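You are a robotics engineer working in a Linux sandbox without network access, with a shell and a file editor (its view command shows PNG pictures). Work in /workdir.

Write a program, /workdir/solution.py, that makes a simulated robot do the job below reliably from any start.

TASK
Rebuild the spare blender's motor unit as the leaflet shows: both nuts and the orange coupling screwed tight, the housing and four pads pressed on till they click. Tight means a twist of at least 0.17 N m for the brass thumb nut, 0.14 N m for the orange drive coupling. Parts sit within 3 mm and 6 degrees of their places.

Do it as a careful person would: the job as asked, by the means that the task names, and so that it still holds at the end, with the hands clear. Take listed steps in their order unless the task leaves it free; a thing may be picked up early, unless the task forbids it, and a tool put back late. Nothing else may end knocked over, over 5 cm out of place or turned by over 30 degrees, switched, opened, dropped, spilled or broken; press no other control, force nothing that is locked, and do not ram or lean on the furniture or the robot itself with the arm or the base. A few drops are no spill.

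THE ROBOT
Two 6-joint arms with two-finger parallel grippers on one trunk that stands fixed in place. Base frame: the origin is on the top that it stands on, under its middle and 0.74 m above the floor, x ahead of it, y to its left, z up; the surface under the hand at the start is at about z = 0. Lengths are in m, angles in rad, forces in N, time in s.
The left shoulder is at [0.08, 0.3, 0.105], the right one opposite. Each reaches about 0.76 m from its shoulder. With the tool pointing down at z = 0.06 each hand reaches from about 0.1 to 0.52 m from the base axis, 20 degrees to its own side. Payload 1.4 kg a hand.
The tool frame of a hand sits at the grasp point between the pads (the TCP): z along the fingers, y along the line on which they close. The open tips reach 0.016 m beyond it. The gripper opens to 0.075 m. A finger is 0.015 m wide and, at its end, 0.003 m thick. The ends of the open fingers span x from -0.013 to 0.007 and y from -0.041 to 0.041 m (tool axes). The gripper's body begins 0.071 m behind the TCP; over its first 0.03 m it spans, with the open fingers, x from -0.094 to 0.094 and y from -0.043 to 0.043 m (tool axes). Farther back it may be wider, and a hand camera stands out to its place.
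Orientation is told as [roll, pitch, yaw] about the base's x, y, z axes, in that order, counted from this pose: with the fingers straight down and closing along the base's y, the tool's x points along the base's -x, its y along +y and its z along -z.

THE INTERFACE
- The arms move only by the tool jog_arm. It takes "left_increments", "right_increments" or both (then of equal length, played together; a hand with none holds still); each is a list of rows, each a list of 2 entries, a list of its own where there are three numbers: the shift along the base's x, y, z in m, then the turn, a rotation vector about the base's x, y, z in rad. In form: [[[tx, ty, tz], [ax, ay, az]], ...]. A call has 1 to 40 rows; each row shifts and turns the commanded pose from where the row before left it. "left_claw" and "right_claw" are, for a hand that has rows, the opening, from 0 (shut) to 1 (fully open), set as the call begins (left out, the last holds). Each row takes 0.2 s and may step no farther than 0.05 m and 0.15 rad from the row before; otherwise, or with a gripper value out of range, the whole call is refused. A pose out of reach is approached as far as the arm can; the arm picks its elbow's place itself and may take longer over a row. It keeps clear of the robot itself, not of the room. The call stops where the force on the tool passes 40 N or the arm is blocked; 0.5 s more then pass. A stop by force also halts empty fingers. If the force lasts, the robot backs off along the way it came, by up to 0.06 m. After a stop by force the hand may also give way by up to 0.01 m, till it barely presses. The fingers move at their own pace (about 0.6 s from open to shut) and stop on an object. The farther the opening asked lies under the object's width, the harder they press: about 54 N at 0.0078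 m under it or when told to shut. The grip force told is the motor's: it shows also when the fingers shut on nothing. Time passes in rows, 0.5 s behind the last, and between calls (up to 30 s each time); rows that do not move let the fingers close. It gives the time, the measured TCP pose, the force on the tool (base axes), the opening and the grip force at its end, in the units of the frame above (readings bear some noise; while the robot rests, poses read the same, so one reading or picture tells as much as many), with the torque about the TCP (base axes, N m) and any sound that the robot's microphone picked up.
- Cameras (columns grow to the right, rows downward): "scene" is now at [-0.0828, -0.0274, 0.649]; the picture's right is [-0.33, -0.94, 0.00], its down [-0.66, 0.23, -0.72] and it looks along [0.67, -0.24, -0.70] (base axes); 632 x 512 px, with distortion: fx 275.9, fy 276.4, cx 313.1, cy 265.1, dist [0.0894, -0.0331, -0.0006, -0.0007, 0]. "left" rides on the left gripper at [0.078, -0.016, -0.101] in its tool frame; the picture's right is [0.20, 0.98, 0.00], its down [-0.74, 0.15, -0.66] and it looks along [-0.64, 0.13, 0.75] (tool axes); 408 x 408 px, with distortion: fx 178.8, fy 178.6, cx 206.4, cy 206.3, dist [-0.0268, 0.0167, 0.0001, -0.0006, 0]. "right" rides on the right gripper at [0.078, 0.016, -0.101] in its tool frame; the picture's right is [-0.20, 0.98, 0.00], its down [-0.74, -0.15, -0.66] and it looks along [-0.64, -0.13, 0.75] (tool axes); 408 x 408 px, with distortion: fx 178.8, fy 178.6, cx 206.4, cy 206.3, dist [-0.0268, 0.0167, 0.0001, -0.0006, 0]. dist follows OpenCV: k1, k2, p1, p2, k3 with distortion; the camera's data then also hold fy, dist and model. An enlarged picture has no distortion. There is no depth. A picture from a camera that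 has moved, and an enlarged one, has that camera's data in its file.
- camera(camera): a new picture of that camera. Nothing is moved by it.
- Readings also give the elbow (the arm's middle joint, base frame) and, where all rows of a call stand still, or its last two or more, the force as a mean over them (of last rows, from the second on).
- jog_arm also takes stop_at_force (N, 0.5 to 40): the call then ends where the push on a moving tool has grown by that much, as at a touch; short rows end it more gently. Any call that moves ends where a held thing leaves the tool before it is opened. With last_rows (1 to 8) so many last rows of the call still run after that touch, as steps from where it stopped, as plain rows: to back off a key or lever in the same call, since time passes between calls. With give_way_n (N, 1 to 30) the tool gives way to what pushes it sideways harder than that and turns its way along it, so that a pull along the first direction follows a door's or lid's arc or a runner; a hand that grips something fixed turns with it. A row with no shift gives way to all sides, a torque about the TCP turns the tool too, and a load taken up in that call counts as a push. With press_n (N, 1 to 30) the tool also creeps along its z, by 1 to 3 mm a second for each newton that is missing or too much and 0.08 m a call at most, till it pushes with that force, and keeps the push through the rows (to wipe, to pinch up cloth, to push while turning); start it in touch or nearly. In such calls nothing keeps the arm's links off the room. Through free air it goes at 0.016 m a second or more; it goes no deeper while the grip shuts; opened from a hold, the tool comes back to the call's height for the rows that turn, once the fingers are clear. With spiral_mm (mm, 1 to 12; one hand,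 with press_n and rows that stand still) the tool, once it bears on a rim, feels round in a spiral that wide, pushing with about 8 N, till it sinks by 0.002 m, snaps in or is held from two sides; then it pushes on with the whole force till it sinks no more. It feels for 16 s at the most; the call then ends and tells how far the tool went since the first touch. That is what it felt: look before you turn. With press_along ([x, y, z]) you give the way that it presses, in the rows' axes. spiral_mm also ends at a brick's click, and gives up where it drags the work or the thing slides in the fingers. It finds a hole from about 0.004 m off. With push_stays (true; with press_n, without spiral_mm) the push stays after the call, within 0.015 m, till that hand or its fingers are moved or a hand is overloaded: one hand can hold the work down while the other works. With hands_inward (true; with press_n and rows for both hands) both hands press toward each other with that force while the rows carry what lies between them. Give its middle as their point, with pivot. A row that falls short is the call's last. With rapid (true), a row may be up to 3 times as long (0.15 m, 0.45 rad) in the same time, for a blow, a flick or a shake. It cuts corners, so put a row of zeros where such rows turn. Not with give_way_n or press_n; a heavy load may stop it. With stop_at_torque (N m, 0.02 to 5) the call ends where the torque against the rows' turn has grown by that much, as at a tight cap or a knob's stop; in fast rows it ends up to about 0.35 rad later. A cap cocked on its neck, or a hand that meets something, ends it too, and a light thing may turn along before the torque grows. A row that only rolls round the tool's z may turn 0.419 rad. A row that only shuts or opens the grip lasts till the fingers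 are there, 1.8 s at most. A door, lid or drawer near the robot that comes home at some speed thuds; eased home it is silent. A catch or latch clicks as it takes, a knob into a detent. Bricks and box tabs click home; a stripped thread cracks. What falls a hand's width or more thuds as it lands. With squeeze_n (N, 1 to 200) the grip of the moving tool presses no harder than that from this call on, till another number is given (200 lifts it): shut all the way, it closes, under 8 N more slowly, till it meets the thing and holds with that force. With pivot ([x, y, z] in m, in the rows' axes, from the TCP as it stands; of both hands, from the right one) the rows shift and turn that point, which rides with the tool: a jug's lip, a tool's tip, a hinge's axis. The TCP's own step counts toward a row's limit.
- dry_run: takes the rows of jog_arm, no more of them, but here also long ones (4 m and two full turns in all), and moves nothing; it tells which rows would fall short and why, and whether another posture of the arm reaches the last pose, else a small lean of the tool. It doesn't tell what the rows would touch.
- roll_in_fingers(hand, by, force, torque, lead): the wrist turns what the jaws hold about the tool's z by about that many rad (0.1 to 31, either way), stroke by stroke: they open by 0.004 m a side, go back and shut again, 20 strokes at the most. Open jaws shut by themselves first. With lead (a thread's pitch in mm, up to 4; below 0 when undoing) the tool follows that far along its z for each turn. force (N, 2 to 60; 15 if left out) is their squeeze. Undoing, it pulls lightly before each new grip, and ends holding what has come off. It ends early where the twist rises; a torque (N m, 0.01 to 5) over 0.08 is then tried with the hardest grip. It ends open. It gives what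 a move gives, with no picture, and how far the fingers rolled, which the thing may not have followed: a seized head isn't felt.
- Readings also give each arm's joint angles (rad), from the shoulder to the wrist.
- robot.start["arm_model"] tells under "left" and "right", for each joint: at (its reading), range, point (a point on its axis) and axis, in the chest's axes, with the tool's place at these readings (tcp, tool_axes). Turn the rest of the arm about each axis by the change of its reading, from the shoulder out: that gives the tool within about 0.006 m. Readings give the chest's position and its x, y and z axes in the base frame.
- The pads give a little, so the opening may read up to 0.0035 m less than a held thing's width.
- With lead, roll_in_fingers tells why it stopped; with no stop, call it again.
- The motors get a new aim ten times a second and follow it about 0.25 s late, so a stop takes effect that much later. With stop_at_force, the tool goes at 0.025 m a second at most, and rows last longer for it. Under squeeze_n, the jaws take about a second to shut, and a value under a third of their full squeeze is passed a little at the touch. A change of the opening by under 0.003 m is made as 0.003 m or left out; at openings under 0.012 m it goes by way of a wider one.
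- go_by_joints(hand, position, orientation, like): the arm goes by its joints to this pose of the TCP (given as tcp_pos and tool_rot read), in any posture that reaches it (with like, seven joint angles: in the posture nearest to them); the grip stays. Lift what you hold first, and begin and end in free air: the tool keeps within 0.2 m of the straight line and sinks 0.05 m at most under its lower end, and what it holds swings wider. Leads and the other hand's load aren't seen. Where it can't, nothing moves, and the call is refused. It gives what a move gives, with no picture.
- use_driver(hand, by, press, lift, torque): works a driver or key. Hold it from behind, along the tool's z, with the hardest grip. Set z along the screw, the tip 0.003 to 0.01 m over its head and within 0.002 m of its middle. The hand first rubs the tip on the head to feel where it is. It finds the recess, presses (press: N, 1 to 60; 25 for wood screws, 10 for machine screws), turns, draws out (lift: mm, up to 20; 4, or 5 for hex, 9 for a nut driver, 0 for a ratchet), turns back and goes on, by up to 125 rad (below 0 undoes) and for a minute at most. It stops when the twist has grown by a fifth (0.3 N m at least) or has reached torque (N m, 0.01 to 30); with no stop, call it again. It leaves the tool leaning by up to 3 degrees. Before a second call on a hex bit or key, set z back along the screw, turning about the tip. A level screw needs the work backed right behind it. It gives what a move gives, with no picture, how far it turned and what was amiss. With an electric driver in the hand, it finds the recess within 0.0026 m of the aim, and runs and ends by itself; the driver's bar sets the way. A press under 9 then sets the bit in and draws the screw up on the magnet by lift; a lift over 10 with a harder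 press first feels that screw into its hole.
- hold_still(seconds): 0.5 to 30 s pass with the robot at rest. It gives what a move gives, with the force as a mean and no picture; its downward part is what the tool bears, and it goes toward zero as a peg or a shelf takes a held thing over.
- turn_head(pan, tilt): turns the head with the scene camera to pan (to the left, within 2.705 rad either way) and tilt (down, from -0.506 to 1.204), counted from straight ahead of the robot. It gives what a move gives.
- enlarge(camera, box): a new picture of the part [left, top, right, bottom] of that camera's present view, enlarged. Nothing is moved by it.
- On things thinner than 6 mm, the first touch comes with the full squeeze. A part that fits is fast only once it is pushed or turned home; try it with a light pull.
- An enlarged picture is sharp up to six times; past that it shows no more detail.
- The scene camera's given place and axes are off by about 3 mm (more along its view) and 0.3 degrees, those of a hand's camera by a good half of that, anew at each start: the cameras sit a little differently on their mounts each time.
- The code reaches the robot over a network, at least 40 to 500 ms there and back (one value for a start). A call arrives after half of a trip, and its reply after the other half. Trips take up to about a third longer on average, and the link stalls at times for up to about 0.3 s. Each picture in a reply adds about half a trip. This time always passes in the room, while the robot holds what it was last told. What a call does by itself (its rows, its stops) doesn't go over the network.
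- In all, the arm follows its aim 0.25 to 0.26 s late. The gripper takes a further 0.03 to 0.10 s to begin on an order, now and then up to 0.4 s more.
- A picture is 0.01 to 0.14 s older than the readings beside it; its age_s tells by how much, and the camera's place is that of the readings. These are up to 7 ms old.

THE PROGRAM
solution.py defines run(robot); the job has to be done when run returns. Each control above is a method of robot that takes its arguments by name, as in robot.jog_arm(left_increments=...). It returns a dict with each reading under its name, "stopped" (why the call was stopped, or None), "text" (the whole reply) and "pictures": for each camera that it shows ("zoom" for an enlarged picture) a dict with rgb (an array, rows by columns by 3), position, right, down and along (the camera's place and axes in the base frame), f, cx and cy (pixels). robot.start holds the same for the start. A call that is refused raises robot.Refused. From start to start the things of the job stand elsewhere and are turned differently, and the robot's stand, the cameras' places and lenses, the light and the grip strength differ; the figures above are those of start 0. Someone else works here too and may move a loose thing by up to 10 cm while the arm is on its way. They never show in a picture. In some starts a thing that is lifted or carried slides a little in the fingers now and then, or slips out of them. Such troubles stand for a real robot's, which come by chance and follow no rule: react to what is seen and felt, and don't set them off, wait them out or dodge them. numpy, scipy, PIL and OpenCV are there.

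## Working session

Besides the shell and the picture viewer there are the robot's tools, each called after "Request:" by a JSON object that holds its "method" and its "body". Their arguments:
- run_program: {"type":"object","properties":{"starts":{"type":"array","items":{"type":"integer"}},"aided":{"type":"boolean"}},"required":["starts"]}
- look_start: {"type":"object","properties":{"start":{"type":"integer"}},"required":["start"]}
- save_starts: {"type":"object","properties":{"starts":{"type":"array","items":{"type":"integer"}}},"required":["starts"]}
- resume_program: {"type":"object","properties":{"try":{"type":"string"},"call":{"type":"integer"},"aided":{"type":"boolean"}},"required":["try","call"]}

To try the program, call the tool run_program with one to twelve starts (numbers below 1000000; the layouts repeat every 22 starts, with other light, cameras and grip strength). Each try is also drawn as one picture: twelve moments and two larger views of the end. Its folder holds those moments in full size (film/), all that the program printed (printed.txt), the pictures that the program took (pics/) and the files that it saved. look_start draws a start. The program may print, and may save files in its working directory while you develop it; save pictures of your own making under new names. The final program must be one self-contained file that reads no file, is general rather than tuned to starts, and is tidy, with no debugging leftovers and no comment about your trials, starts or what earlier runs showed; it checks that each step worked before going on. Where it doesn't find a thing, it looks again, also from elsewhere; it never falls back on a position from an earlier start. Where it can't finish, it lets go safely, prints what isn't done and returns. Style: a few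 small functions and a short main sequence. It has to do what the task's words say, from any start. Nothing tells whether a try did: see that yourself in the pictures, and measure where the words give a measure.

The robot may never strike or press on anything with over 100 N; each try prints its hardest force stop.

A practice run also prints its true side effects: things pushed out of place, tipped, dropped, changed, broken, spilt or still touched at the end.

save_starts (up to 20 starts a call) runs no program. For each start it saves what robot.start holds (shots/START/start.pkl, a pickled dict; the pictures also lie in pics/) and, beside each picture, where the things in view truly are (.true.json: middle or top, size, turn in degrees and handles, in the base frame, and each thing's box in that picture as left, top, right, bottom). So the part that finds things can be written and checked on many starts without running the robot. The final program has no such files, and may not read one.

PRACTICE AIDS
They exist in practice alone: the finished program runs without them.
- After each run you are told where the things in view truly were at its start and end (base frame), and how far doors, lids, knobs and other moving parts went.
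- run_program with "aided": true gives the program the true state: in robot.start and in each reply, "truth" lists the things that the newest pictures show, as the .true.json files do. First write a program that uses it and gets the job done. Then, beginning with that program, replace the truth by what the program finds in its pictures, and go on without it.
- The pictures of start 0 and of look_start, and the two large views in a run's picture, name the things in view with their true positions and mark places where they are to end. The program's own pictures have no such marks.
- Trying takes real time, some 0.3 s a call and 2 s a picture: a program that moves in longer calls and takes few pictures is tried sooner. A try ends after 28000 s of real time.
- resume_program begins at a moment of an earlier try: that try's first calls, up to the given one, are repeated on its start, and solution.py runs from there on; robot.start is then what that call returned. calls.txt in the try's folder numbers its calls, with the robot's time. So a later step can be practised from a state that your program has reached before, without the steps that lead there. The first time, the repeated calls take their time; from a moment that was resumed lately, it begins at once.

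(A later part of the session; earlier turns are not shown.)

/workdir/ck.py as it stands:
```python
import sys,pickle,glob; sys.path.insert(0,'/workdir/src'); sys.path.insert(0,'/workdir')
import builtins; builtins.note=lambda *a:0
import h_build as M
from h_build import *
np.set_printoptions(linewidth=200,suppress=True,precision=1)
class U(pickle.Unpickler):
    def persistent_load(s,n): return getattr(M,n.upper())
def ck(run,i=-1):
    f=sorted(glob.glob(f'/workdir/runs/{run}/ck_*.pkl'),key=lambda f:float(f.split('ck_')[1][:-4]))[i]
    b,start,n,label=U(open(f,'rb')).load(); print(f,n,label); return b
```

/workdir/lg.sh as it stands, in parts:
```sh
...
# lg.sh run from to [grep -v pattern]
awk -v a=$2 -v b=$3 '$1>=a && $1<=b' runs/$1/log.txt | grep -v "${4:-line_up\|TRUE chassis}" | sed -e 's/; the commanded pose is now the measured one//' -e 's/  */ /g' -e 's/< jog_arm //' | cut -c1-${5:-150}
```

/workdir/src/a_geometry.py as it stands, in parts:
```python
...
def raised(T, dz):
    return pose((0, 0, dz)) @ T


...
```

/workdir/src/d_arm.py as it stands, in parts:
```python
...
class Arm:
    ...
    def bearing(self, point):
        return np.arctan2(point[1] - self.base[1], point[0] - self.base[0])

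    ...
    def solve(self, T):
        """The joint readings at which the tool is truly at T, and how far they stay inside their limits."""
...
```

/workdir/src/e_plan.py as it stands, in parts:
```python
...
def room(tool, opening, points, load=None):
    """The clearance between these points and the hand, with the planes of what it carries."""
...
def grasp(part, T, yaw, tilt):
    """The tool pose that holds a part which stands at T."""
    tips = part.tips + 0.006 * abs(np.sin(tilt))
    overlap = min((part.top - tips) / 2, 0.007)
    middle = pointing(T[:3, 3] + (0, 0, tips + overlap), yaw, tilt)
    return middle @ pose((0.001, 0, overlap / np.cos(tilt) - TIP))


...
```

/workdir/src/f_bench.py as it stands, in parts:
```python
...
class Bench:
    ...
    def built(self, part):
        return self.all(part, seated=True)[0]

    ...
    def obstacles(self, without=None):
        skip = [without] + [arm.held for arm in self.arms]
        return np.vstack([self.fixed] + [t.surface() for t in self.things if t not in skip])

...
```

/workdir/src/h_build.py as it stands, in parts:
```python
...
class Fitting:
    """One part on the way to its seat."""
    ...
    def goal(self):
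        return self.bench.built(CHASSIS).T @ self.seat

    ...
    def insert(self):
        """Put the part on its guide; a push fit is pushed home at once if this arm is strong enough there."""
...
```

Request:
{"method": "run_program", "body": {"starts": [4,8,9,10,12,13,14,15,16,17], "aided": true}}

```text
start 4: the program ran to its end; ended at 1203 s after 737 calls; force stops 0; side effects: none; picture: runs/022_start4/film.png
truly, at the start (base frame, m): blender chassis middle [0.369, -0.205, 0.044], turned -71.0 degrees; speed switch block middle [0.345, 0.05, 0.029], turned -90.0 degrees; yellow capacitor middle [0.35, 0.13, 0.029], turned -90.0 degrees; red rubber mount middle [0.265, 0.2, 0.013], turned -90.0 degrees; red rubber mount middle [0.265, 0.14, 0.013], turned -90.0 degrees; red rubber mount middle [0.265, 0.08, 0.013], turned -90.0 degrees; red rubber mount middle [0.265, 0.02, 0.013], turned -90.0 degrees; blender motor middle [0.45, 0.07, 0.072], turned -90.0 degrees; blue cooling fan middle [0.455, 0.21, 0.018], turned -90.0 degrees; cream seat ring middle [0.317, -0.44, 0.014], turned -99.0 degrees; green washer middle [0.375, -0.611, 0.018], turned -99.0 degrees; brass thumb nut middle [0.35, 0.24, 0.015], turned -90.0 degrees; brass thumb nut middle [0.35, 0.185, 0.015], turned -90.0 degrees; cream housing middle [0.444, -0.47, 0.067], turned -99.0 degrees; grey jug pad middle [0.265, -0.386, 0.016], turned -99.0 degrees; grey jug pad middle [0.255, -0.445, 0.016], turned -99.0 degrees
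truly, at the end (base frame, m): blender chassis middle [0.369, -0.205, 0.044], turned -71.0 degrees; speed switch block middle [0.303, -0.228, 0.035], turned -71.0 degrees; yellow capacitor middle [0.419, -0.187, 0.035], turned -95.0 degrees; blender motor middle [0.37, -0.205, 0.082], turned -71.0 degrees; blue cooling fan middle [0.369, -0.205, 0.101], turned -145.0 degrees; cream seat ring middle [0.369, -0.205, 0.124], turned -53.0 degrees; brass thumb nut middle [0.364, -0.255, 0.079], turned -176.0 degrees; brass thumb nut middle [0.375, -0.154, 0.079], turned 123.0 degrees; cream housing middle [0.369, -0.205, 0.073], turned -71.0 degrees; grey jug pad middle [0.396, -0.149, 0.126], turned -53.0 degrees; grey jug pad middle [0.342, -0.261, 0.126], turned -54.0 degrees; grey jug pad middle [0.425, -0.232, 0.126], turned -43.0 degrees; grey jug pad middle [0.313, -0.178, 0.126], turned -18.0 degrees; orange drive coupling middle [0.37, -0.204, 0.146], turned 129.0 degrees; small teal t-shirt middle [0.373, 0.35, 0.039], its own corners (two of the hem, then the upper outer ends) [[0.363, 0.414, 0.005], [0.372, 0.357, 0.005], [0.263, 0.313, 0.005], [0.444, 0.402, 0.005]], the middle of its top edge [0.347, 0.303, 0.012], 16% lying open; washing basket middle [0.355, 0.355, 0.045], turned 180.0 degrees

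start 8: the program ran to its end; ended at 1187 s after 721 calls; force stops 0; side effects: bd housing is still touched; picture: runs/022_start8/film.png
truly, at the start (base frame, m): blender chassis middle [0.378, -0.211, 0.044], turned -116.0 degrees; speed switch block middle [0.347, 0.046, 0.029], turned -89.0 degrees; yellow capacitor middle [0.35, 0.126, 0.029], turned -89.0 degrees; red rubber mount middle [0.265, 0.195, 0.013], turned -89.0 degrees; red rubber mount middle [0.265, 0.135, 0.013], turned -89.0 degrees; red rubber mount middle [0.266, 0.075, 0.013], turned -89.0 degrees; red rubber mount middle [0.267, 0.015, 0.013], turned -89.0 degrees; blender motor middle [0.451, 0.067, 0.072], turned -89.0 degrees; blue cooling fan middle [0.455, 0.207, 0.018], turned -89.0 degrees; cream seat ring middle [0.313, -0.451, 0.014], turned -94.0 degrees; green washer middle [0.386, -0.616, 0.018], turned -94.0 degrees; brass thumb nut middle [0.349, 0.236, 0.015], turned -89.0 degrees; brass thumb nut middle [0.35, 0.181, 0.015], turned -89.0 degrees; cream housing middle [0.442, -0.47, 0.067], turned -94.0 degrees; grey jug pad middle [0.257, -0.401, 0.016], turned -94.0 degrees; grey jug pad middle [0.252, -0.461, 0.016], turned -94.0 degrees
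truly, at the end (base frame, m): blender chassis middle [0.364, -0.158, 0.044], turned -52.0 degrees; speed switch block middle [0.307, -0.201, 0.035], turned -53.0 degrees; yellow capacitor middle [0.405, -0.126, 0.035], turned -70.0 degrees; red rubber mount middle [0.318, -0.135, 0.063], turned -71.0 degrees; red rubber mount middle [0.374, -0.209, 0.063], turned -83.0 degrees; red rubber mount middle [0.353, -0.107, 0.063], turned -75.0 degrees; blender motor middle [0.363, -0.159, 0.082], turned -53.0 degrees; blue cooling fan middle [0.16, -0.013, 0.01], turned -154.0 degrees; cream seat ring middle [0.313, -0.451, 0.014], turned -94.0 degrees; brass thumb nut middle [0.374, -0.208, 0.084], turned -26.0 degrees; brass thumb nut middle [0.353, -0.108, 0.079], turned -173.0 degrees; cream housing middle [0.381, -0.213, 0.214], turned -116.0 degrees; grey jug pad middle [0.257, -0.401, 0.016], turned -94.0 degrees; leaflet middle [0.657, -0.282, 0.133], turned -89.0 degrees; right parts board middle [0.374, -0.515, 0.011], turned -94.0 degrees; left parts board middle [0.375, 0.121, 0.004], turned -89.0 degrees
gave up nut the chassis is not where it was
gave up fan the motor is not where it was
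gave up housing the chassis is not where it was

start 9: the program ran to its end; ended at 1532 s after 778 calls; force stops 0; side effects: none; picture: runs/022_start9/film.png
truly, at the start (base frame, m): blender chassis middle [0.347, -0.209, 0.044], turned -102.0 degrees; speed switch block middle [0.356, 0.046, 0.029], turned -91.0 degrees; yellow capacitor middle [0.361, 0.126, 0.029], turned -91.0 degrees; red rubber mount middle [0.278, 0.197, 0.013], turned -91.0 degrees; red rubber mount middle [0.277, 0.137, 0.013], turned -91.0 degrees; red rubber mount middle [0.276, 0.077, 0.013], turned -91.0 degrees; red rubber mount middle [0.275, 0.017, 0.013], turned -91.0 degrees; blender motor middle [0.461, 0.064, 0.072], turned -91.0 degrees; blue cooling fan middle [0.468, 0.204, 0.018], turned -91.0 degrees; cream seat ring middle [0.309, -0.421, 0.014], turned -92.0 degrees; green washer middle [0.388, -0.584, 0.018], turned -92.0 degrees; brass thumb nut middle [0.363, 0.236, 0.015], turned -91.0 degrees; brass thumb nut middle [0.362, 0.181, 0.015], turned -91.0 degrees; cream housing middle [0.439, -0.436, 0.067], turned -92.0 degrees; grey jug pad middle [0.251, -0.373, 0.016], turned -92.0 degrees; grey jug pad middle [0.249, -0.433, 0.016], turned -92.0 degrees
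truly, at the end (base frame, m): blender chassis middle [0.351, -0.203, 0.044], turned -101.0 degrees; speed switch block middle [0.282, -0.19, 0.035], turned -101.0 degrees; yellow capacitor middle [0.402, -0.213, 0.035], turned -120.0 degrees; blender motor middle [0.35, -0.203, 0.082], turned -101.0 degrees; blue cooling fan middle [0.35, -0.203, 0.101], turned -142.0 degrees; cream seat ring middle [0.35, -0.204, 0.124], turned -47.0 degrees; brass thumb nut middle [0.32, -0.244, 0.079], turned 154.0 degrees; brass thumb nut middle [0.381, -0.162, 0.079], turned 138.0 degrees; cream housing middle [0.351, -0.203, 0.073], turned -101.0 degrees; grey jug pad middle [0.402, -0.169, 0.126], turned -5.0 degrees; grey jug pad middle [0.299, -0.238, 0.126], turned -44.0 degrees; grey jug pad middle [0.385, -0.254, 0.126], turned -40.0 degrees; grey jug pad middle [0.316, -0.152, 0.126], turned -7.0 degrees; orange drive coupling middle [0.35, -0.203, 0.145], turned -53.0 degrees; small teal t-shirt middle [0.371, 0.349, 0.04], its own corners (two of the hem, then the upper outer ends) [[0.363, 0.414, 0.005], [0.372, 0.356, 0.006], [0.263, 0.313, 0.005], [0.444, 0.402, 0.005]], the middle of its top edge [0.347, 0.303, 0.012], 17% lying open

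start 10: the program ran to its end; ended at 1321 s after 890 calls; force stops 0; side effects: none; picture: runs/022_start10/film.png
truly, at the start (base frame, m): blender chassis middle [0.369, -0.221, 0.044], turned -99.0 degrees; speed switch block middle [0.362, 0.049, 0.029], turned -90.0 degrees; yellow capacitor middle [0.366, 0.129, 0.029], turned -90.0 degrees; red rubber mount middle [0.281, 0.199, 0.013], turned -90.0 degrees; red rubber mount middle [0.281, 0.139, 0.013], turned -90.0 degrees; red rubber mount middle [0.281, 0.079, 0.013], turned -90.0 degrees; red rubber mount middle [0.281, 0.019, 0.013], turned -90.0 degrees; blender motor middle [0.466, 0.069, 0.072], turned -90.0 degrees; blue cooling fan middle [0.471, 0.209, 0.018], turned -90.0 degrees; cream seat ring middle [0.302, -0.445, 0.014], turned -93.0 degrees; brass thumb nut middle [0.366, 0.239, 0.015], turned -90.0 degrees; brass thumb nut middle [0.366, 0.184, 0.015], turned -90.0 degrees; cream housing middle [0.431, -0.461, 0.067], turned -93.0 degrees; grey jug pad middle [0.244, -0.397, 0.016], turned -93.0 degrees; grey jug pad middle [0.241, -0.457, 0.016], turned -93.0 degrees; grey jug pad middle [0.238, -0.517, 0.016], turned -93.0 degrees
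truly, at the end (base frame, m): blender chassis middle [0.37, -0.22, 0.044], turned -98.0 degrees; speed switch block middle [0.3, -0.21, 0.035], turned -98.0 degrees; yellow capacitor middle [0.422, -0.228, 0.035], turned -122.0 degrees; blender motor middle [0.369, -0.219, 0.082], turned -99.0 degrees; blue cooling fan middle [0.369, -0.22, 0.102], turned 144.0 degrees; cream seat ring middle [0.37, -0.221, 0.124], turned -47.0 degrees; brass thumb nut middle [0.341, -0.262, 0.079], turned -125.0 degrees; brass thumb nut middle [0.398, -0.178, 0.08], turned 162.0 degrees; cream housing middle [0.37, -0.22, 0.073], turned -98.0 degrees; grey jug pad middle [0.42, -0.183, 0.126], turned -45.0 degrees; grey jug pad middle [0.306, -0.26, 0.126], turned -50.0 degrees; grey jug pad middle [0.407, -0.27, 0.126], turned -37.0 degrees; grey jug pad middle [0.333, -0.17, 0.126], turned -9.0 degrees; orange drive coupling middle [0.369, -0.219, 0.145], turned -33.0 degrees; small teal t-shirt middle [0.371, 0.349, 0.04], its own corners (two of the hem, then the upper outer ends) [[0.363, 0.414, 0.005], [0.372, 0.356, 0.005], [0.263, 0.313, 0.005], [0.444, 0.402, 0.005]], the middle of its top edge [0.347, 0.303, 0.012], 16% lying open
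gave up pad the pad did not click

start 12: the program ran to its end; ended at 1355 s after 786 calls; force stops 0; side effects: none; picture: runs/022_start12/film.png
truly, at the start (base frame, m): blender chassis middle [0.364, -0.207, 0.044], turned -88.0 degrees; speed switch block middle [0.347, 0.029, 0.029], turned -89.0 degrees; yellow capacitor middle [0.349, 0.109, 0.029], turned -89.0 degrees; red rubber mount middle [0.263, 0.177, 0.013], turned -89.0 degrees; red rubber mount middle [0.264, 0.117, 0.013], turned -89.0 degrees; red rubber mount middle [0.266, 0.057, 0.013], turned -89.0 degrees; red rubber mount middle [0.267, -0.003, 0.013], turned -89.0 degrees; blender motor middle [0.451, 0.051, 0.072], turned -89.0 degrees; blue cooling fan middle [0.452, 0.191, 0.018], turned -89.0 degrees; cream seat ring middle [0.326, -0.429, 0.014], turned -92.0 degrees; green washer middle [0.404, -0.593, 0.018], turned -92.0 degrees; brass thumb nut middle [0.347, 0.219, 0.015], turned -89.0 degrees; brass thumb nut middle [0.348, 0.164, 0.015], turned -89.0 degrees; cream housing middle [0.455, -0.445, 0.067], turned -92.0 degrees; grey jug pad middle [0.268, -0.382, 0.016], turned -92.0 degrees; grey jug pad middle [0.265, -0.442, 0.016], turned -92.0 degrees
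truly, at the end (base frame, m): blender chassis middle [0.364, -0.207, 0.044], turned -88.0 degrees; speed switch block middle [0.294, -0.209, 0.035], turned -88.0 degrees; yellow capacitor middle [0.416, -0.205, 0.035], turned -118.0 degrees; blender motor middle [0.365, -0.207, 0.082], turned -88.0 degrees; blue cooling fan middle [0.364, -0.208, 0.102], turned 150.0 degrees; cream seat ring middle [0.364, -0.208, 0.124], turned -50.0 degrees; brass thumb nut middle [0.344, -0.254, 0.079], turned -165.0 degrees; brass thumb nut middle [0.385, -0.16, 0.08], turned 120.0 degrees; cream housing middle [0.364, -0.207, 0.073], turned -87.0 degrees; grey jug pad middle [0.406, -0.161, 0.127], turned -49.0 degrees; grey jug pad middle [0.323, -0.253, 0.126], turned -47.0 degrees; grey jug pad middle [0.41, -0.248, 0.126], turned -40.0 degrees; grey jug pad middle [0.318, -0.165, 0.127], turned -6.0 degrees; orange drive coupling middle [0.365, -0.207, 0.145], turned 159.0 degrees; small teal t-shirt middle [0.372, 0.349, 0.04], its own corners (two of the hem, then the upper outer ends) [[0.363, 0.414, 0.005], [0.372, 0.356, 0.005], [0.263, 0.313, 0.005], [0.444, 0.402, 0.005]], the middle of its top edge [0.347, 0.303, 0.012], 16% lying open; washing basket middle [0.355, 0.355, 0.045], turned 180.0 degrees

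start 13: the program ran to its end; ended at 1632 s after 786 calls; force stops 0; side effects: none; picture: runs/022_start13/film.png
truly, at the start (base frame, m): blender chassis middle [0.376, -0.218, 0.044], turned -116.0 degrees; speed switch block middle [0.345, 0.05, 0.029], turned -90.0 degrees; yellow capacitor middle [0.35, 0.13, 0.029], turned -90.0 degrees; red rubber mount middle [0.265, 0.2, 0.013], turned -90.0 degrees; red rubber mount middle [0.265, 0.14, 0.013], turned -90.0 degrees; red rubber mount middle [0.265, 0.08, 0.013], turned -90.0 degrees; red rubber mount middle [0.265, 0.02, 0.013], turned -90.0 degrees; blender motor middle [0.45, 0.07, 0.072], turned -90.0 degrees; blue cooling fan middle [0.455, 0.21, 0.018], turned -90.0 degrees; cream seat ring middle [0.306, -0.439, 0.014], turned -86.0 degrees; green washer middle [0.401, -0.594, 0.018], turned -86.0 degrees; brass thumb nut middle [0.35, 0.24, 0.015], turned -90.0 degrees; brass thumb nut middle [0.35, 0.185, 0.015], turned -90.0 degrees; cream housing middle [0.436, -0.441, 0.067], turned -86.0 degrees; grey jug pad middle [0.243, -0.398, 0.016], turned -86.0 degrees; grey jug pad middle [0.247, -0.458, 0.016], turned -86.0 degrees
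truly, at the end (base frame, m): blender chassis middle [0.341, -0.151, 0.044], turned -26.0 degrees; speed switch block middle [0.31, -0.215, 0.035], turned -25.0 degrees; yellow capacitor middle [0.36, -0.109, 0.039], turned -37.0 degrees; red rubber mount middle [0.29, -0.151, 0.063], turned -45.0 degrees; red rubber mount middle [0.373, -0.191, 0.063], turned -59.0 degrees; red rubber mount middle [0.309, -0.111, 0.063], turned -42.0 degrees; blender motor middle [0.342, -0.152, 0.082], turned -26.0 degrees; blue cooling fan middle [0.171, 0.021, 0.01], turned -162.0 degrees; cream seat ring middle [0.306, -0.439, 0.014], turned -86.0 degrees; brass thumb nut middle [0.373, -0.191, 0.082], turned 43.0 degrees; brass thumb nut middle [0.309, -0.111, 0.079], turned -141.0 degrees; cream housing middle [0.471, -0.276, 0.071], turned -163.0 degrees; grey jug pad middle [0.243, -0.398, 0.016], turned -86.0 degrees; grey jug pad middle [0.247, -0.458, 0.016], turned -86.0 degrees; right parts board middle [0.375, -0.495, 0.011], turned -86.0 degrees; leaflet middle [0.661, -0.234, 0.133], turned -91.0 degrees
gave up nut the chassis is not where it was
gave up fan the motor is not where it was
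gave up housing the housing is not in the fingers as it was

start 14: the program ran to its end; ended at 1351 s after 728 calls; force stops 0; side effects: none; picture: runs/022_start14/film.png
truly, at the start (base frame, m): blender chassis middle [0.372, -0.221, 0.044], turned -95.0 degrees; speed switch block middle [0.357, 0.046, 0.029], turned -90.0 degrees; yellow capacitor middle [0.361, 0.126, 0.029], turned -90.0 degrees; red rubber mount middle [0.276, 0.195, 0.013], turned -90.0 degrees; red rubber mount middle [0.276, 0.135, 0.013], turned -90.0 degrees; red rubber mount middle [0.277, 0.075, 0.013], turned -90.0 degrees; red rubber mount middle [0.277, 0.015, 0.013], turned -90.0 degrees; blender motor middle [0.462, 0.067, 0.072], turned -90.0 degrees; blue cooling fan middle [0.466, 0.207, 0.018], turned -90.0 degrees; cream seat ring middle [0.309, -0.419, 0.014], turned -92.0 degrees; green washer middle [0.389, -0.581, 0.018], turned -92.0 degrees; brass thumb nut middle [0.361, 0.236, 0.015], turned -90.0 degrees; brass thumb nut middle [0.361, 0.181, 0.015], turned -90.0 degrees; cream housing middle [0.438, -0.433, 0.067], turned -92.0 degrees; grey jug pad middle [0.25, -0.372, 0.016], turned -92.0 degrees; grey jug pad middle [0.248, -0.432, 0.016], turned -92.0 degrees
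truly, at the end (base frame, m): blender chassis middle [0.371, -0.222, 0.044], turned -95.0 degrees; speed switch block middle [0.301, -0.216, 0.035], turned -95.0 degrees; yellow capacitor middle [0.424, -0.227, 0.035], turned -133.0 degrees; blender motor middle [0.371, -0.222, 0.082], turned -96.0 degrees; blue cooling fan middle [0.371, -0.223, 0.102], turned -148.0 degrees; cream seat ring middle [0.371, -0.222, 0.124], turned -52.0 degrees; brass thumb nut middle [0.345, -0.266, 0.079], turned 165.0 degrees; brass thumb nut middle [0.397, -0.178, 0.079], turned -52.0 degrees; cream housing middle [0.371, -0.222, 0.073], turned -95.0 degrees; grey jug pad middle [0.419, -0.182, 0.127], turned -99.0 degrees; grey jug pad middle [0.323, -0.262, 0.127], turned -51.0 degrees; grey jug pad middle [0.411, -0.27, 0.127], turned -40.0 degrees; grey jug pad middle [0.332, -0.174, 0.127], turned -11.0 degrees; orange drive coupling middle [0.371, -0.222, 0.145], turned -156.0 degrees

start 15: the program ran to its end; ended at 371 s after 445 calls; force stops 0; side effects: none; picture: runs/022_start15/film.png
truly, at the start (base frame, m): blender chassis middle [0.325, 0.072, 0.044], turned -62.0 degrees; speed switch block middle [0.307, 0.293, 0.029], turned -90.0 degrees; yellow capacitor middle [0.312, 0.373, 0.029], turned -90.0 degrees; red rubber mount middle [0.226, 0.323, 0.013], turned -90.0 degrees; red rubber mount middle [0.226, 0.263, 0.013], turned -90.0 degrees; blender motor middle [0.411, 0.312, 0.072], turned -90.0 degrees; blue cooling fan middle [0.417, 0.452, 0.018], turned -90.0 degrees; cream seat ring middle [0.269, -0.187, 0.014], turned -88.0 degrees; green washer middle [0.358, -0.344, 0.018], turned -88.0 degrees; brass thumb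 nut middle [0.312, 0.483, 0.015], turned -90.0 degrees; brass thumb nut middle [0.312, 0.428, 0.015], turned -90.0 degrees; cream housing middle [0.399, -0.193, 0.067], turned -88.0 degrees; grey jug pad middle [0.207, -0.143, 0.016], turned -88.0 degrees; grey jug pad middle [0.209, -0.203, 0.016], turned -88.0 degrees; grey jug pad middle [0.211, -0.263, 0.016], turned -88.0 degrees; grey jug pad middle [0.212, -0.323, 0.016], turned -88.0 degrees
truly, at the end (base frame, m): blender chassis middle [0.325, 0.072, 0.044], turned -62.0 degrees; speed switch block middle [0.307, 0.293, 0.029], turned -90.0 degrees; yellow capacitor middle [0.312, 0.373, 0.029], turned -90.0 degrees; red rubber mount middle [0.227, 0.443, 0.013], turned -90.0 degrees; red rubber mount middle [0.227, 0.383, 0.013], turned -90.0 degrees; red rubber mount middle [0.226, 0.323, 0.013], turned -90.0 degrees; red rubber mount middle [0.226, 0.263, 0.013], turned -90.0 degrees; blender motor middle [0.411, 0.312, 0.072], turned -90.0 degrees; blue cooling fan middle [0.417, 0.452, 0.018], turned -90.0 degrees; cream seat ring middle [0.269, -0.187, 0.014], turned -88.0 degrees; brass thumb nut middle [0.312, 0.483, 0.015], turned -90.0 degrees; brass thumb nut middle [0.312, 0.428, 0.015], turned -90.0 degrees; cream housing middle [0.399, -0.193, 0.067], turned -88.0 degrees; grey jug pad middle [0.207, -0.143, 0.016], turned -88.0 degrees; grey jug pad middle [0.209, -0.203, 0.016], turned -88.0 degrees; grey jug pad middle [0.211, -0.263, 0.016], turned -88.0 degrees
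gave up capacitor no chassis is to be found

start 16: the program ran to its end; ended at 1535 s after 875 calls; force stops 0; side effects: none; picture: runs/022_start16/film.png
truly, at the start (base frame, m): blender chassis middle [0.383, -0.186, 0.044], turned -97.0 degrees; speed switch block middle [0.354, 0.045, 0.029], turned -90.0 degrees; yellow capacitor middle [0.358, 0.125, 0.029], turned -90.0 degrees; red rubber mount middle [0.273, 0.195, 0.013], turned -90.0 degrees; red rubber mount middle [0.273, 0.135, 0.013], turned -90.0 degrees; red rubber mount middle [0.274, 0.075, 0.013], turned -90.0 degrees; red rubber mount middle [0.274, 0.015, 0.013], turned -90.0 degrees; blender motor middle [0.459, 0.066, 0.072], turned -90.0 degrees; blue cooling fan middle [0.463, 0.206, 0.018], turned -90.0 degrees; cream seat ring middle [0.324, -0.418, 0.014], turned -89.0 degrees; green washer middle [0.412, -0.576, 0.018], turned -89.0 degrees; brass thumb nut middle [0.358, 0.235, 0.015], turned -90.0 degrees; brass thumb nut middle [0.358, 0.18, 0.015], turned -90.0 degrees; cream housing middle [0.454, -0.425, 0.067], turned -89.0 degrees; grey jug pad middle [0.263, -0.374, 0.016], turned -89.0 degrees; grey jug pad middle [0.264, -0.434, 0.016], turned -89.0 degrees
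truly, at the end (base frame, m): blender chassis middle [0.39, -0.181, 0.044], turned -102.0 degrees; speed switch block middle [0.321, -0.167, 0.035], turned -101.0 degrees; yellow capacitor middle [0.441, -0.192, 0.035], turned -135.0 degrees; blender motor middle [0.389, -0.181, 0.082], turned -102.0 degrees; blue cooling fan middle [0.389, -0.182, 0.101], turned 149.0 degrees; cream seat ring middle [0.39, -0.182, 0.124], turned -45.0 degrees; brass thumb nut middle [0.359, -0.222, 0.079], turned -139.0 degrees; brass thumb nut middle [0.42, -0.14, 0.079], turned -130.0 degrees; cream housing middle [0.39, -0.181, 0.073], turned -102.0 degrees; grey jug pad middle [0.442, -0.147, 0.126], turned -11.0 degrees; grey jug pad middle [0.337, -0.215, 0.126], turned -38.0 degrees; grey jug pad middle [0.424, -0.233, 0.126], turned -36.0 degrees; grey jug pad middle [0.355, -0.129, 0.126], turned 1.0 degrees; orange drive coupling middle [0.389, -0.181, 0.145], turned -114.0 degrees

start 17: the program ran to its end; ended at 1243 s after 755 calls; force stops 0; side effects: none; picture: runs/022_start17/film.png
truly, at the start (base frame, m): blender chassis middle [0.371, -0.188, 0.044], turned -79.0 degrees; speed switch block middle [0.347, 0.049, 0.029], turned -90.0 degrees; yellow capacitor middle [0.351, 0.129, 0.029], turned -90.0 degrees; red rubber mount middle [0.266, 0.199, 0.013], turned -90.0 degrees; red rubber mount middle [0.266, 0.139, 0.013], turned -90.0 degrees; red rubber mount middle [0.266, 0.079, 0.013], turned -90.0 degrees; red rubber mount middle [0.267, 0.019, 0.013], turned -90.0 degrees; blender motor middle [0.451, 0.069, 0.072], turned -90.0 degrees; blue cooling fan middle [0.456, 0.209, 0.018], turned -90.0 degrees; cream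 seat ring middle [0.309, -0.456, 0.014], turned -95.0 degrees; brass thumb nut middle [0.351, 0.239, 0.015], turned -90.0 degrees; brass thumb nut middle [0.351, 0.184, 0.015], turned -90.0 degrees; cream housing middle [0.437, -0.478, 0.067], turned -95.0 degrees; grey jug pad middle [0.253, -0.406, 0.016], turned -95.0 degrees; grey jug pad middle [0.247, -0.466, 0.016], turned -95.0 degrees; grey jug pad middle [0.242, -0.526, 0.016], turned -95.0 degrees
truly, at the end (base frame, m): blender chassis middle [0.371, -0.188, 0.044], turned -79.0 degrees; speed switch block middle [0.302, -0.201, 0.035], turned -79.0 degrees; yellow capacitor middle [0.422, -0.178, 0.035], turned -116.0 degrees; blender motor middle [0.37, -0.189, 0.082], turned -79.0 degrees; blue cooling fan middle [0.37, -0.19, 0.101], turned 150.0 degrees; cream seat ring middle [0.371, -0.187, 0.124], turned -43.0 degrees; brass thumb nut middle [0.358, -0.237, 0.079], turned 178.0 degrees; brass thumb nut middle [0.384, -0.139, 0.079], turned -118.0 degrees; cream housing middle [0.371, -0.188, 0.073], turned -79.0 degrees; grey jug pad middle [0.406, -0.137, 0.126], turned -41.0 degrees; grey jug pad middle [0.336, -0.239, 0.126], turned -44.0 degrees; grey jug pad middle [0.422, -0.223, 0.126], turned -44.0 degrees; grey jug pad middle [0.319, -0.153, 0.126], turned -5.0 degrees; orange drive coupling middle [0.37, -0.189, 0.145], turned -14.0 degrees
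```

```bash
cd /workdir; for d in runs/022_start*; do echo "== $d"; grep -h "TROUBLE\|SPIRAL\|GAVE\|CRASH\|DONE\|search\|left the tool\|crack\|thud" $d/log.txt | sed 's/  */ /g' | cut -c1-110 | head -14; done
```

```text
== runs/022_start10
 175.6 SPIRAL mount at [ 0.3 0.3 25.2]
 194.6 SPIRAL mount at [ 2. -0.6 -2.4]
 245.1 SPIRAL mount at [ 2.4 0.6 -2.4]
 599.4 SPIRAL nut at [ 0.5 2.4 16.9]
 629.7 SPIRAL nut at [2.8 0.7 8. ]
 922.0 search #124 ring 1.00 d [0. 0. 0. 0. 0. 0.] at [ 293.8 -450.6 8. ]
1170.7 TROUBLE the pad did not click
1200.9 TROUBLE the pad did not click
1232.2 TROUBLE the pad did not click
1232.2 GAVE UP pad the pad did not click
1269.0 SPIRAL pad at [0.8 3.4 0.2]
1321.2 DONE 506344
== runs/022_start12
 180.4 SPIRAL mount at [ 1.5 -0.4 -3.2]
 388.8 SPIRAL nut at [ 4.9 3.9 14.3]
 422.0 SPIRAL nut at [7.9 4.7 2.6]
 438.1 SPIRAL nut at [7.7 5. 3.2]
 440.7 TROUBLE the nut does not go on
 540.1 SPIRAL nut at [1.5 0.4 4.3]
 682.9 SPIRAL nut at [ 9.6 -3.6 -1.6]
 698.8 SPIRAL nut at [-0.9 1.1 8.1]
 981.2 SPIRAL housing at [0.2 1.1 0.2]
1175.9 TROUBLE the right arm cannot reach [ 0.4 -0.2 0.2]
1303.6 SPIRAL pad at [1.8 3.2 1.5]
1355.2 DONE 293500
== runs/022_start13
 176.5 SPIRAL mount at [ 1.3 0.4 -1.6]
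 636.7 SPIRAL nut at [ 0.1 -0.9 15.9]
 864.0 TROUBLE the nut does not come tight
 938.1 TROUBLE the chassis is not where it was
 963.1 TROUBLE the chassis is not where it was
 963.1 GAVE UP nut the chassis is not where it was
1028.3 TROUBLE the motor is not where it was
1082.2 TROUBLE the motor is not where it was
1135.5 TROUBLE the motor is not where it was
1135.5 GAVE UP fan the motor is not where it was
1206.7 SPIRAL housing at [-9.9 -0.7 32. ]
1227.3 SPIRAL housing at [-0.4 3.5 16.4]
1270.3 SPIRAL housing at [-0.8 -1.3 19.4]
1321.3 SPIRAL housing at [-2.4 0.5 18.8]
== runs/022_start14
 270.5 SPIRAL mount at [ 2. -0.1 -1.7]
1150.5 TROUBLE the right arm cannot reach [ 0.4 -0.2 0.2]
1350.4 DONE 297372
== runs/022_start15
 127.6 TROUBLE no chassis is to be found
 248.1 TROUBLE no chassis is to be found
 365.5 TROUBLE no chassis is to be found
 365.5 GAVE UP capacitor no chassis is to be found
 365.5 CRASH Traceback (most recent call last):
== runs/022_start16
 177.9 SPIRAL mount at [ 2.8 2.4 -1.9]
 228.8 SPIRAL mount at [ 0.7 -1.7 -0.6]
 373.1 TROUBLE the nut is not where it was
1109.5 TROUBLE the right arm cannot reach [ 0.4 -0.2 0.2]
1219.2 SPIRAL pad at [1.1 0.7 1.9]
1273.5 SPIRAL pad at [ 1.1 -1.1 7.2]
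1308.7 SPIRAL pad at [ 1.4 -0.6 7.8]
1345.5 SPIRAL pad at [ 0.3 -0.5 8. ]
1348.6 TROUBLE the pad does not go on
1424.4 SPIRAL pad at [0.6 0.2 7.2]
1459.2 SPIRAL pad at [ 1.4 -0.9 7. ]
1534.7 DONE 294528
== runs/022_start17
 255.2 SPIRAL mount at [ 2.8 1.9 -1.5]
 313.4 < jog_arm stopped in row 5 (right hand): the held thing left the tool; the commanded pose is now the me
 317.4 TROUBLE the motor slipped out of the fingers
1243.1 DONE 293852
== runs/022_start4
 405.7 SPIRAL nut at [ 1.5 -0.1 4.8]
1151.5 SPIRAL pad at [ 2.3 1.2 -0.8]
1203.1 DONE 261236
== runs/022_start8
 149.4 search #14 switch 1.00 d [0. 0. 0. 0. 0. 0.] at [351.8 47.9 8. ]
 225.0 SPIRAL mount at [ 2.5 1.1 16. ]
 239.8 SPIRAL mount at [ 3. 1.5 -3.2]
 468.4 SPIRAL nut at [2.1 1.4 4.4]
 847.0 TROUBLE the nut does not come tight
 871.7 TROUBLE the chassis is not where it was
 899.0 TROUBLE the chassis is not where it was
 899.0 GAVE UP nut the chassis is not where it was
 957.5 TROUBLE the motor is not where it was
1004.0 TROUBLE the motor is not where it was
1052.2 TROUBLE the motor is not where it was
1052.2 GAVE UP fan the motor is not where it was
1088.5 TROUBLE the chassis is not where it was
1140.1 TROUBLE the chassis is not where it was
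== runs/022_start9
 217.6 SPIRAL mount at [ 1.6 -0.2 -3.2]
 262.6 SPIRAL mount at [ 2. 0. -2.7]
 319.3 SPIRAL mount at [ 2.5 0.4 -1.6]
 909.9 search #102 fan 1.00 d [0. 0. 0. 0. 0. 0.] at [460.2 211.3 8. ]
1220.0 SPIRAL coupling at [0.4 0.4 2.4]
1418.7 SPIRAL pad at [ 2.2 1.8 -0.6]
1469.7 SPIRAL pad at [2.5 3.1 0.6]
1532.0 DONE 500368
```

```bash
cd /workdir && grep -n "strokes" runs/022_start8/log.txt; awk '/strokes/{c++} c==2' runs/022_start8/log.txt | grep -v line_up | sed -e 's/; the commanded pose is now the measured one//' -e 's/  */ /g' | cut -c1-170 | head -48
```

```text
222: 471.2 strokes right [ 3.5  0.  -1.2  2.3]
278: 644.4 strokes right [ 2.1  0.3 -1.2  2.1]
309: 855.3 strokes right [ 2.1  0.3 -1.2  2.1]
317: 881.1 strokes right [ 2.1  0.3 -1.2  2.1]
 644.4 strokes right [ 2.1 0.3 -1.2 2.1]
 651.1 travel right 0.07 0 [ 2.2 0.1 6.4 -10. -18.9 4.2]
 651.1 look #95 chassis 0.69 d [-0.1 -0.2 0.4 -0.2 3.1 1.7] at [ 384.1 -208.6 -0.6]
 656.1 stroke 3.3 [-0.4 3.6 -0.4] [0.0, 0.15, 0.07] 0.021
 661.3 stroke 6.6 [31.1 36.7 9.3] [0.24, -0.06, 0.18] 0.021
 666.4 stroke 9.9 [-0.3 0.8 -4.9] [0.02, -0.02, 0.09] 0.018
 671.6 stroke 13.2 [-0.5 0.6 -5. ] [0.12, 0.0, 0.06] 0.018
 676.9 stroke 16.5 [ 0.4 1.3 -4.9] [0.06, -0.02, 0.11] 0.018
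 682.0 stroke 19.8 [-0.2 1.1 -4.9] [0.14, 0.01, 0.05] 0.018
 687.3 stroke 23.1 [ 0.8 0.7 -4.5] [0.0, -0.02, 0.04] 0.018
 692.6 stroke 26.4 [-0. 1.3 -5.4] [0.06, -0.03, 0.08] 0.018
 697.8 stroke 29.7 [ 0. 1.3 -5. ] [-0.01, -0.04, 0.04] 0.018
 702.9 stroke 33 [ 0.7 1.1 -5.3] [0.09, -0.03, 0.07] 0.018
 705.6 TRUE chassis [[0.364, -0.158], [0.0, 0.088], -52.0, 0]
 705.6 TRUE nut [[0.374, -0.208], [0.077, 0.091], -26.0, 0]
 715.2 tighten 3.297 [ 0. 1.6 -3.1 5.8 9.5 -1. ] [0.04, 0.03, 0.02] 0
 727.9 tighten 3.302 [-0.1 0.6 -2.7 0.4 4.4 -0.6] [0.05, -0.05, 0.08] 0
 741.1 tighten 3.297 [ 0.5 1.3 -2.6 0.8 7. -0.9] [0.06, -0.03, 0.04] 0
 753.6 tighten 3.299 [ 1.1 0.3 -2.5 -1.9 4. -0.7] [0.04, -0.01, 0.08] 0
 766.4 tighten 3.297 [ 1.7 0.7 -2.9 -4.2 6.2 -1.1] [0.04, 0.01, 0.09] 0
 779.0 tighten 3.295 [ 2. 1.1 -2.5 -0.7 7.9 -1.2] [-0.03, 0.04, 0.07] 0
 791.5 tighten 3.298 [ 1.5 1.2 -1.8 -2.2 7.7 -1.2] [-0.03, -0.03, 0.06] 0
 804.4 tighten 3.294 [ 0.8 1.6 -2.6 -1.8 11.7 -1.7] [0.01, -0.04, 0.07] 0
 816.9 tighten 3.297 [ 1.5 0.9 -2. -2.2 5.7 -0.9] [0.05, -0.01, 0.04] 0
 829.8 tighten 3.298 [ 2.1 1.1 -2.2 -5.8 11.1 -1.9] [0.1, -0.02, 0.1] 0
 842.3 tighten 3.293 [ 1. 0.8 -1.8 -6.2 12.3 -2.1] [0.08, -0.01, 0.05] 0
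 847.0 TROUBLE the nut does not come tight
 848.2 travel left 0.35 0 [-0.5 -0.2 1.1 1.9 -3.5 -0.5]
 855.3 travel right 0.35 0 [ 2.4 0.9 -4.2 -14.6 23.1 8.1]
 855.3 unit #96 chassis 0.41 d [ -27.2 54.3 -0.8 -0.4 0.3 -492.7] at [ 357.7 -154. -0.8]
 855.3 survey 19
```

```bash
cd /workdir && export OMP_NUM_THREADS=1 OPENBLAS_NUM_THREADS=1; grep -h "strokes" runs/022_*/log.txt | cut -c8-70 | sort | uniq | tr '\n' ';'; echo; awk '/strokes/{c++} c==2' runs/022_start13/log.txt | grep -v line_up | sed -e 's/; the commanded pose is now the measured one//' -e 's/  */ /g' | cut -c1-120 | head -14
cat > /tmp/t.py <<'EOF'
import sys; sys.path.insert(0,'/workdir')
from ck import *
for run in ('022_start8','022_start13','022_start9','022_start4'):
    b=ck(run,4); f=Fitting(b,NUT,*NUT.seats[1]); arm=b.arms[1]
    pts=b.obstacles(); pts=pts[pts[:,2]>f.goal[2,3]+NUT.top]
    foot=raised(f.goal,0.002); m=b.built(MOTOR).T
    print('shaft dir',np.arctan2(*(m-foot)[1::-1,3]),'bearing',arm.bearing(foot[:3,3]))
    for tilt in (0,0.1,0.2,0.3):
        print(tilt,' '.join('%3.0f'%(room(grasp(NUT,foot,y,tilt),0.0344,pts)*1000) if arm.solve(grasp(NUT,foot,y,tilt))[1]>0.08 else '  .' for y in np.arange(-1.6,2.5,0.2)))
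EOF
python /tmp/t.py; ls runs/022_start8/film | head -20
```

```text
strokes right [ 1.7  0.  -1.9 -0.2];strokes right [ 1.7  0.3 -0.9  2. ];strokes right [ 1.8  0.  -1.9 -0.1];strokes right [ 1.8  0.2 -1.   1.6];strokes right [ 1.8  0.3 -0.9  2.1];strokes right [ 1.9  0.  -1.8  0.1];strokes right [ 2.   0.1 -0.9  1.5];strokes right [ 2.1  0.  -1.9  0.2];strokes right [ 2.1  0.3 -1.2  2.1];strokes right [ 2.8  0.  -0.4  2.4];strokes right [ 2.8  0.1 -1.3  1.9];strokes right [ 3.   0.  -0.5  2.5];strokes right [ 3.   0.1 -1.5  1.9];strokes right [ 3.2  0.  -0.8  2.4];strokes right [ 3.2  0.  -0.9  2.3];strokes right [ 3.2  0.1 -1.6  2. ];strokes right [ 3.3  0.  -0.9  2.4];strokes right [ 3.3  0.  -1.   2.3];strokes right [ 3.5  0.  -1.2  2.3];
 652.7 strokes right [ 2.1 0.3 -1.2 2.1]
 659.3 travel right 0 0 [ 5.8 -0.4 2.1 -8.3 0.6 -4.3]
 659.3 look #98 chassis 0.64 d [-1. 0.9 -0.6 11.6 11.1 1.1] at [ 367.7 -223.4 -0.9]
 665.8 stroke 3.3 [-0.5 3.1 -1.1] [-0.02, 0.0, 0.09] 0.0208
 671.3 stroke 6.6 [-3.5 15.6 -3. ] [-0.16, -0.05, 0.14] 0.0189
 676.8 stroke 9.9 [-5.3 4.1 -4.9] [0.09, -0.04, 0.05] 0.0186
 682.3 stroke 13.2 [-4.8 2.9 -5.1] [0.1, -0.01, 0.08] 0.0184
 687.8 stroke 16.5 [-4.5 2.4 -4.6] [0.08, -0.06, 0.08] 0.0181
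 693.4 stroke 19.8 [-5.5 2.8 -4.8] [0.07, -0.03, 0.06] 0.0189
 699.1 stroke 23.1 [-4.8 1.1 -4.4] [0.02, 0.03, -0.01] 0.0186
 704.6 stroke 26.4 [-5.2 1.9 -5.1] [0.03, -0.07, 0.06] 0.0184
 710.3 stroke 29.7 [-5. 2.5 -4.3] [0.06, -0.06, 0.08] 0.0181
 716.0 stroke 33 [-3.4 -0.5 -4.5] [-0.01, -0.05, 0.05] 0.0181
 718.8 TRUE chassis [[0.39, -0.207], [0.0, 0.088], -104.0, 0]
/workdir/runs/022_start8/ck_575.0.pkl 405 before nut
shaft dir 0.6944314423999852 bearing 0.21026451227299148
0  11   9   5   6   7   5   2  -3  -9  -7  -2   8   8  -2  -7  -8  -3   2   5   7   .
0.1  11   6   4   6   7   6   3  -1  -2  -1   1   8   8   0  -1  -2  -1   4   6   7   .
0.2   7   1   4   7   8   7   5   1   5   6   8  11  10   8   6   5   2   5   7   8   .
0.3   2  -1   4   7   9   8   6   8  11  13  14  14  14  14  13  11   7   6   8   .   .
/workdir/runs/022_start13/ck_550.0.pkl 317 before nut
shaft dir 0.6394321410870966 bearing 0.16436185681066587
0  12  10   5   6   6   5   1  -5  -9  -6   1  11   5  -4  -8  -7  -1   3   6   7   .
0.1  11   4   5   7   7   6   2  -3  -2  -1   3  11   5  -1  -1  -3   0   5   7   7   .
0.2   6   1   5   7   8   7   4   2   5   6   9  12   9   7   6   4   2   6   8   .   .
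0.3   0   1   5   8   9   8   5   9  12  13  14  14  14  14  13  10   6   7   9   .   .
/workdir/runs/022_start9/ck_663.9.pkl 338 before nut
shaft dir 0.9537379543919867 bearing 0.21163992423986036
0  14  13   9   6   6   7   6   3  -1  -7  -8  -4   5  11   1  -6  -9  -4   1   5   .
0.1  14  12   8   3   6   7   7   4   0  -3  -1  -0   5  11   2  -1  -2  -3   2   6   .
0.2  14   9   3   3   6   8   8   6   2   4   6   7  10  12   9   6   5   2   4   7   .
0.3   9   4  -1   3   7   9   9   7   6  11  13  14  14  14  14  13  12   9   5   .   .
/workdir/runs/022_start4/ck_554.6.pkl 335 before nut
shaft dir 1.4779572683830298 bearing 0.13503208942608527
0  14  14  14  14  11  10   5   6   7   5   2  -3  -8  -7  -1   9   7  -3  -7  -8   .
0.1  14  14  14  14  11   6   4   7   7   6   3  -2  -2  -1   1   9   7   0  -1  -2   .
0.2  14  14  14  13   7   1   4   7   8   7   4   2   5   6   8  11  10   8   6   .   .
0.3  14  14  12   6   1  -0   5   8   9   8   6   8  12  13  14  14  14  14  13   .   .
00_0s.png
01_60s.png
02_93s.png
03_169s.png
04_252s.png
05_346s.png
06_523s.png
07_638s.png
08_792s.png
09_900s.png
10_1024s.png
11_1187s.png
```

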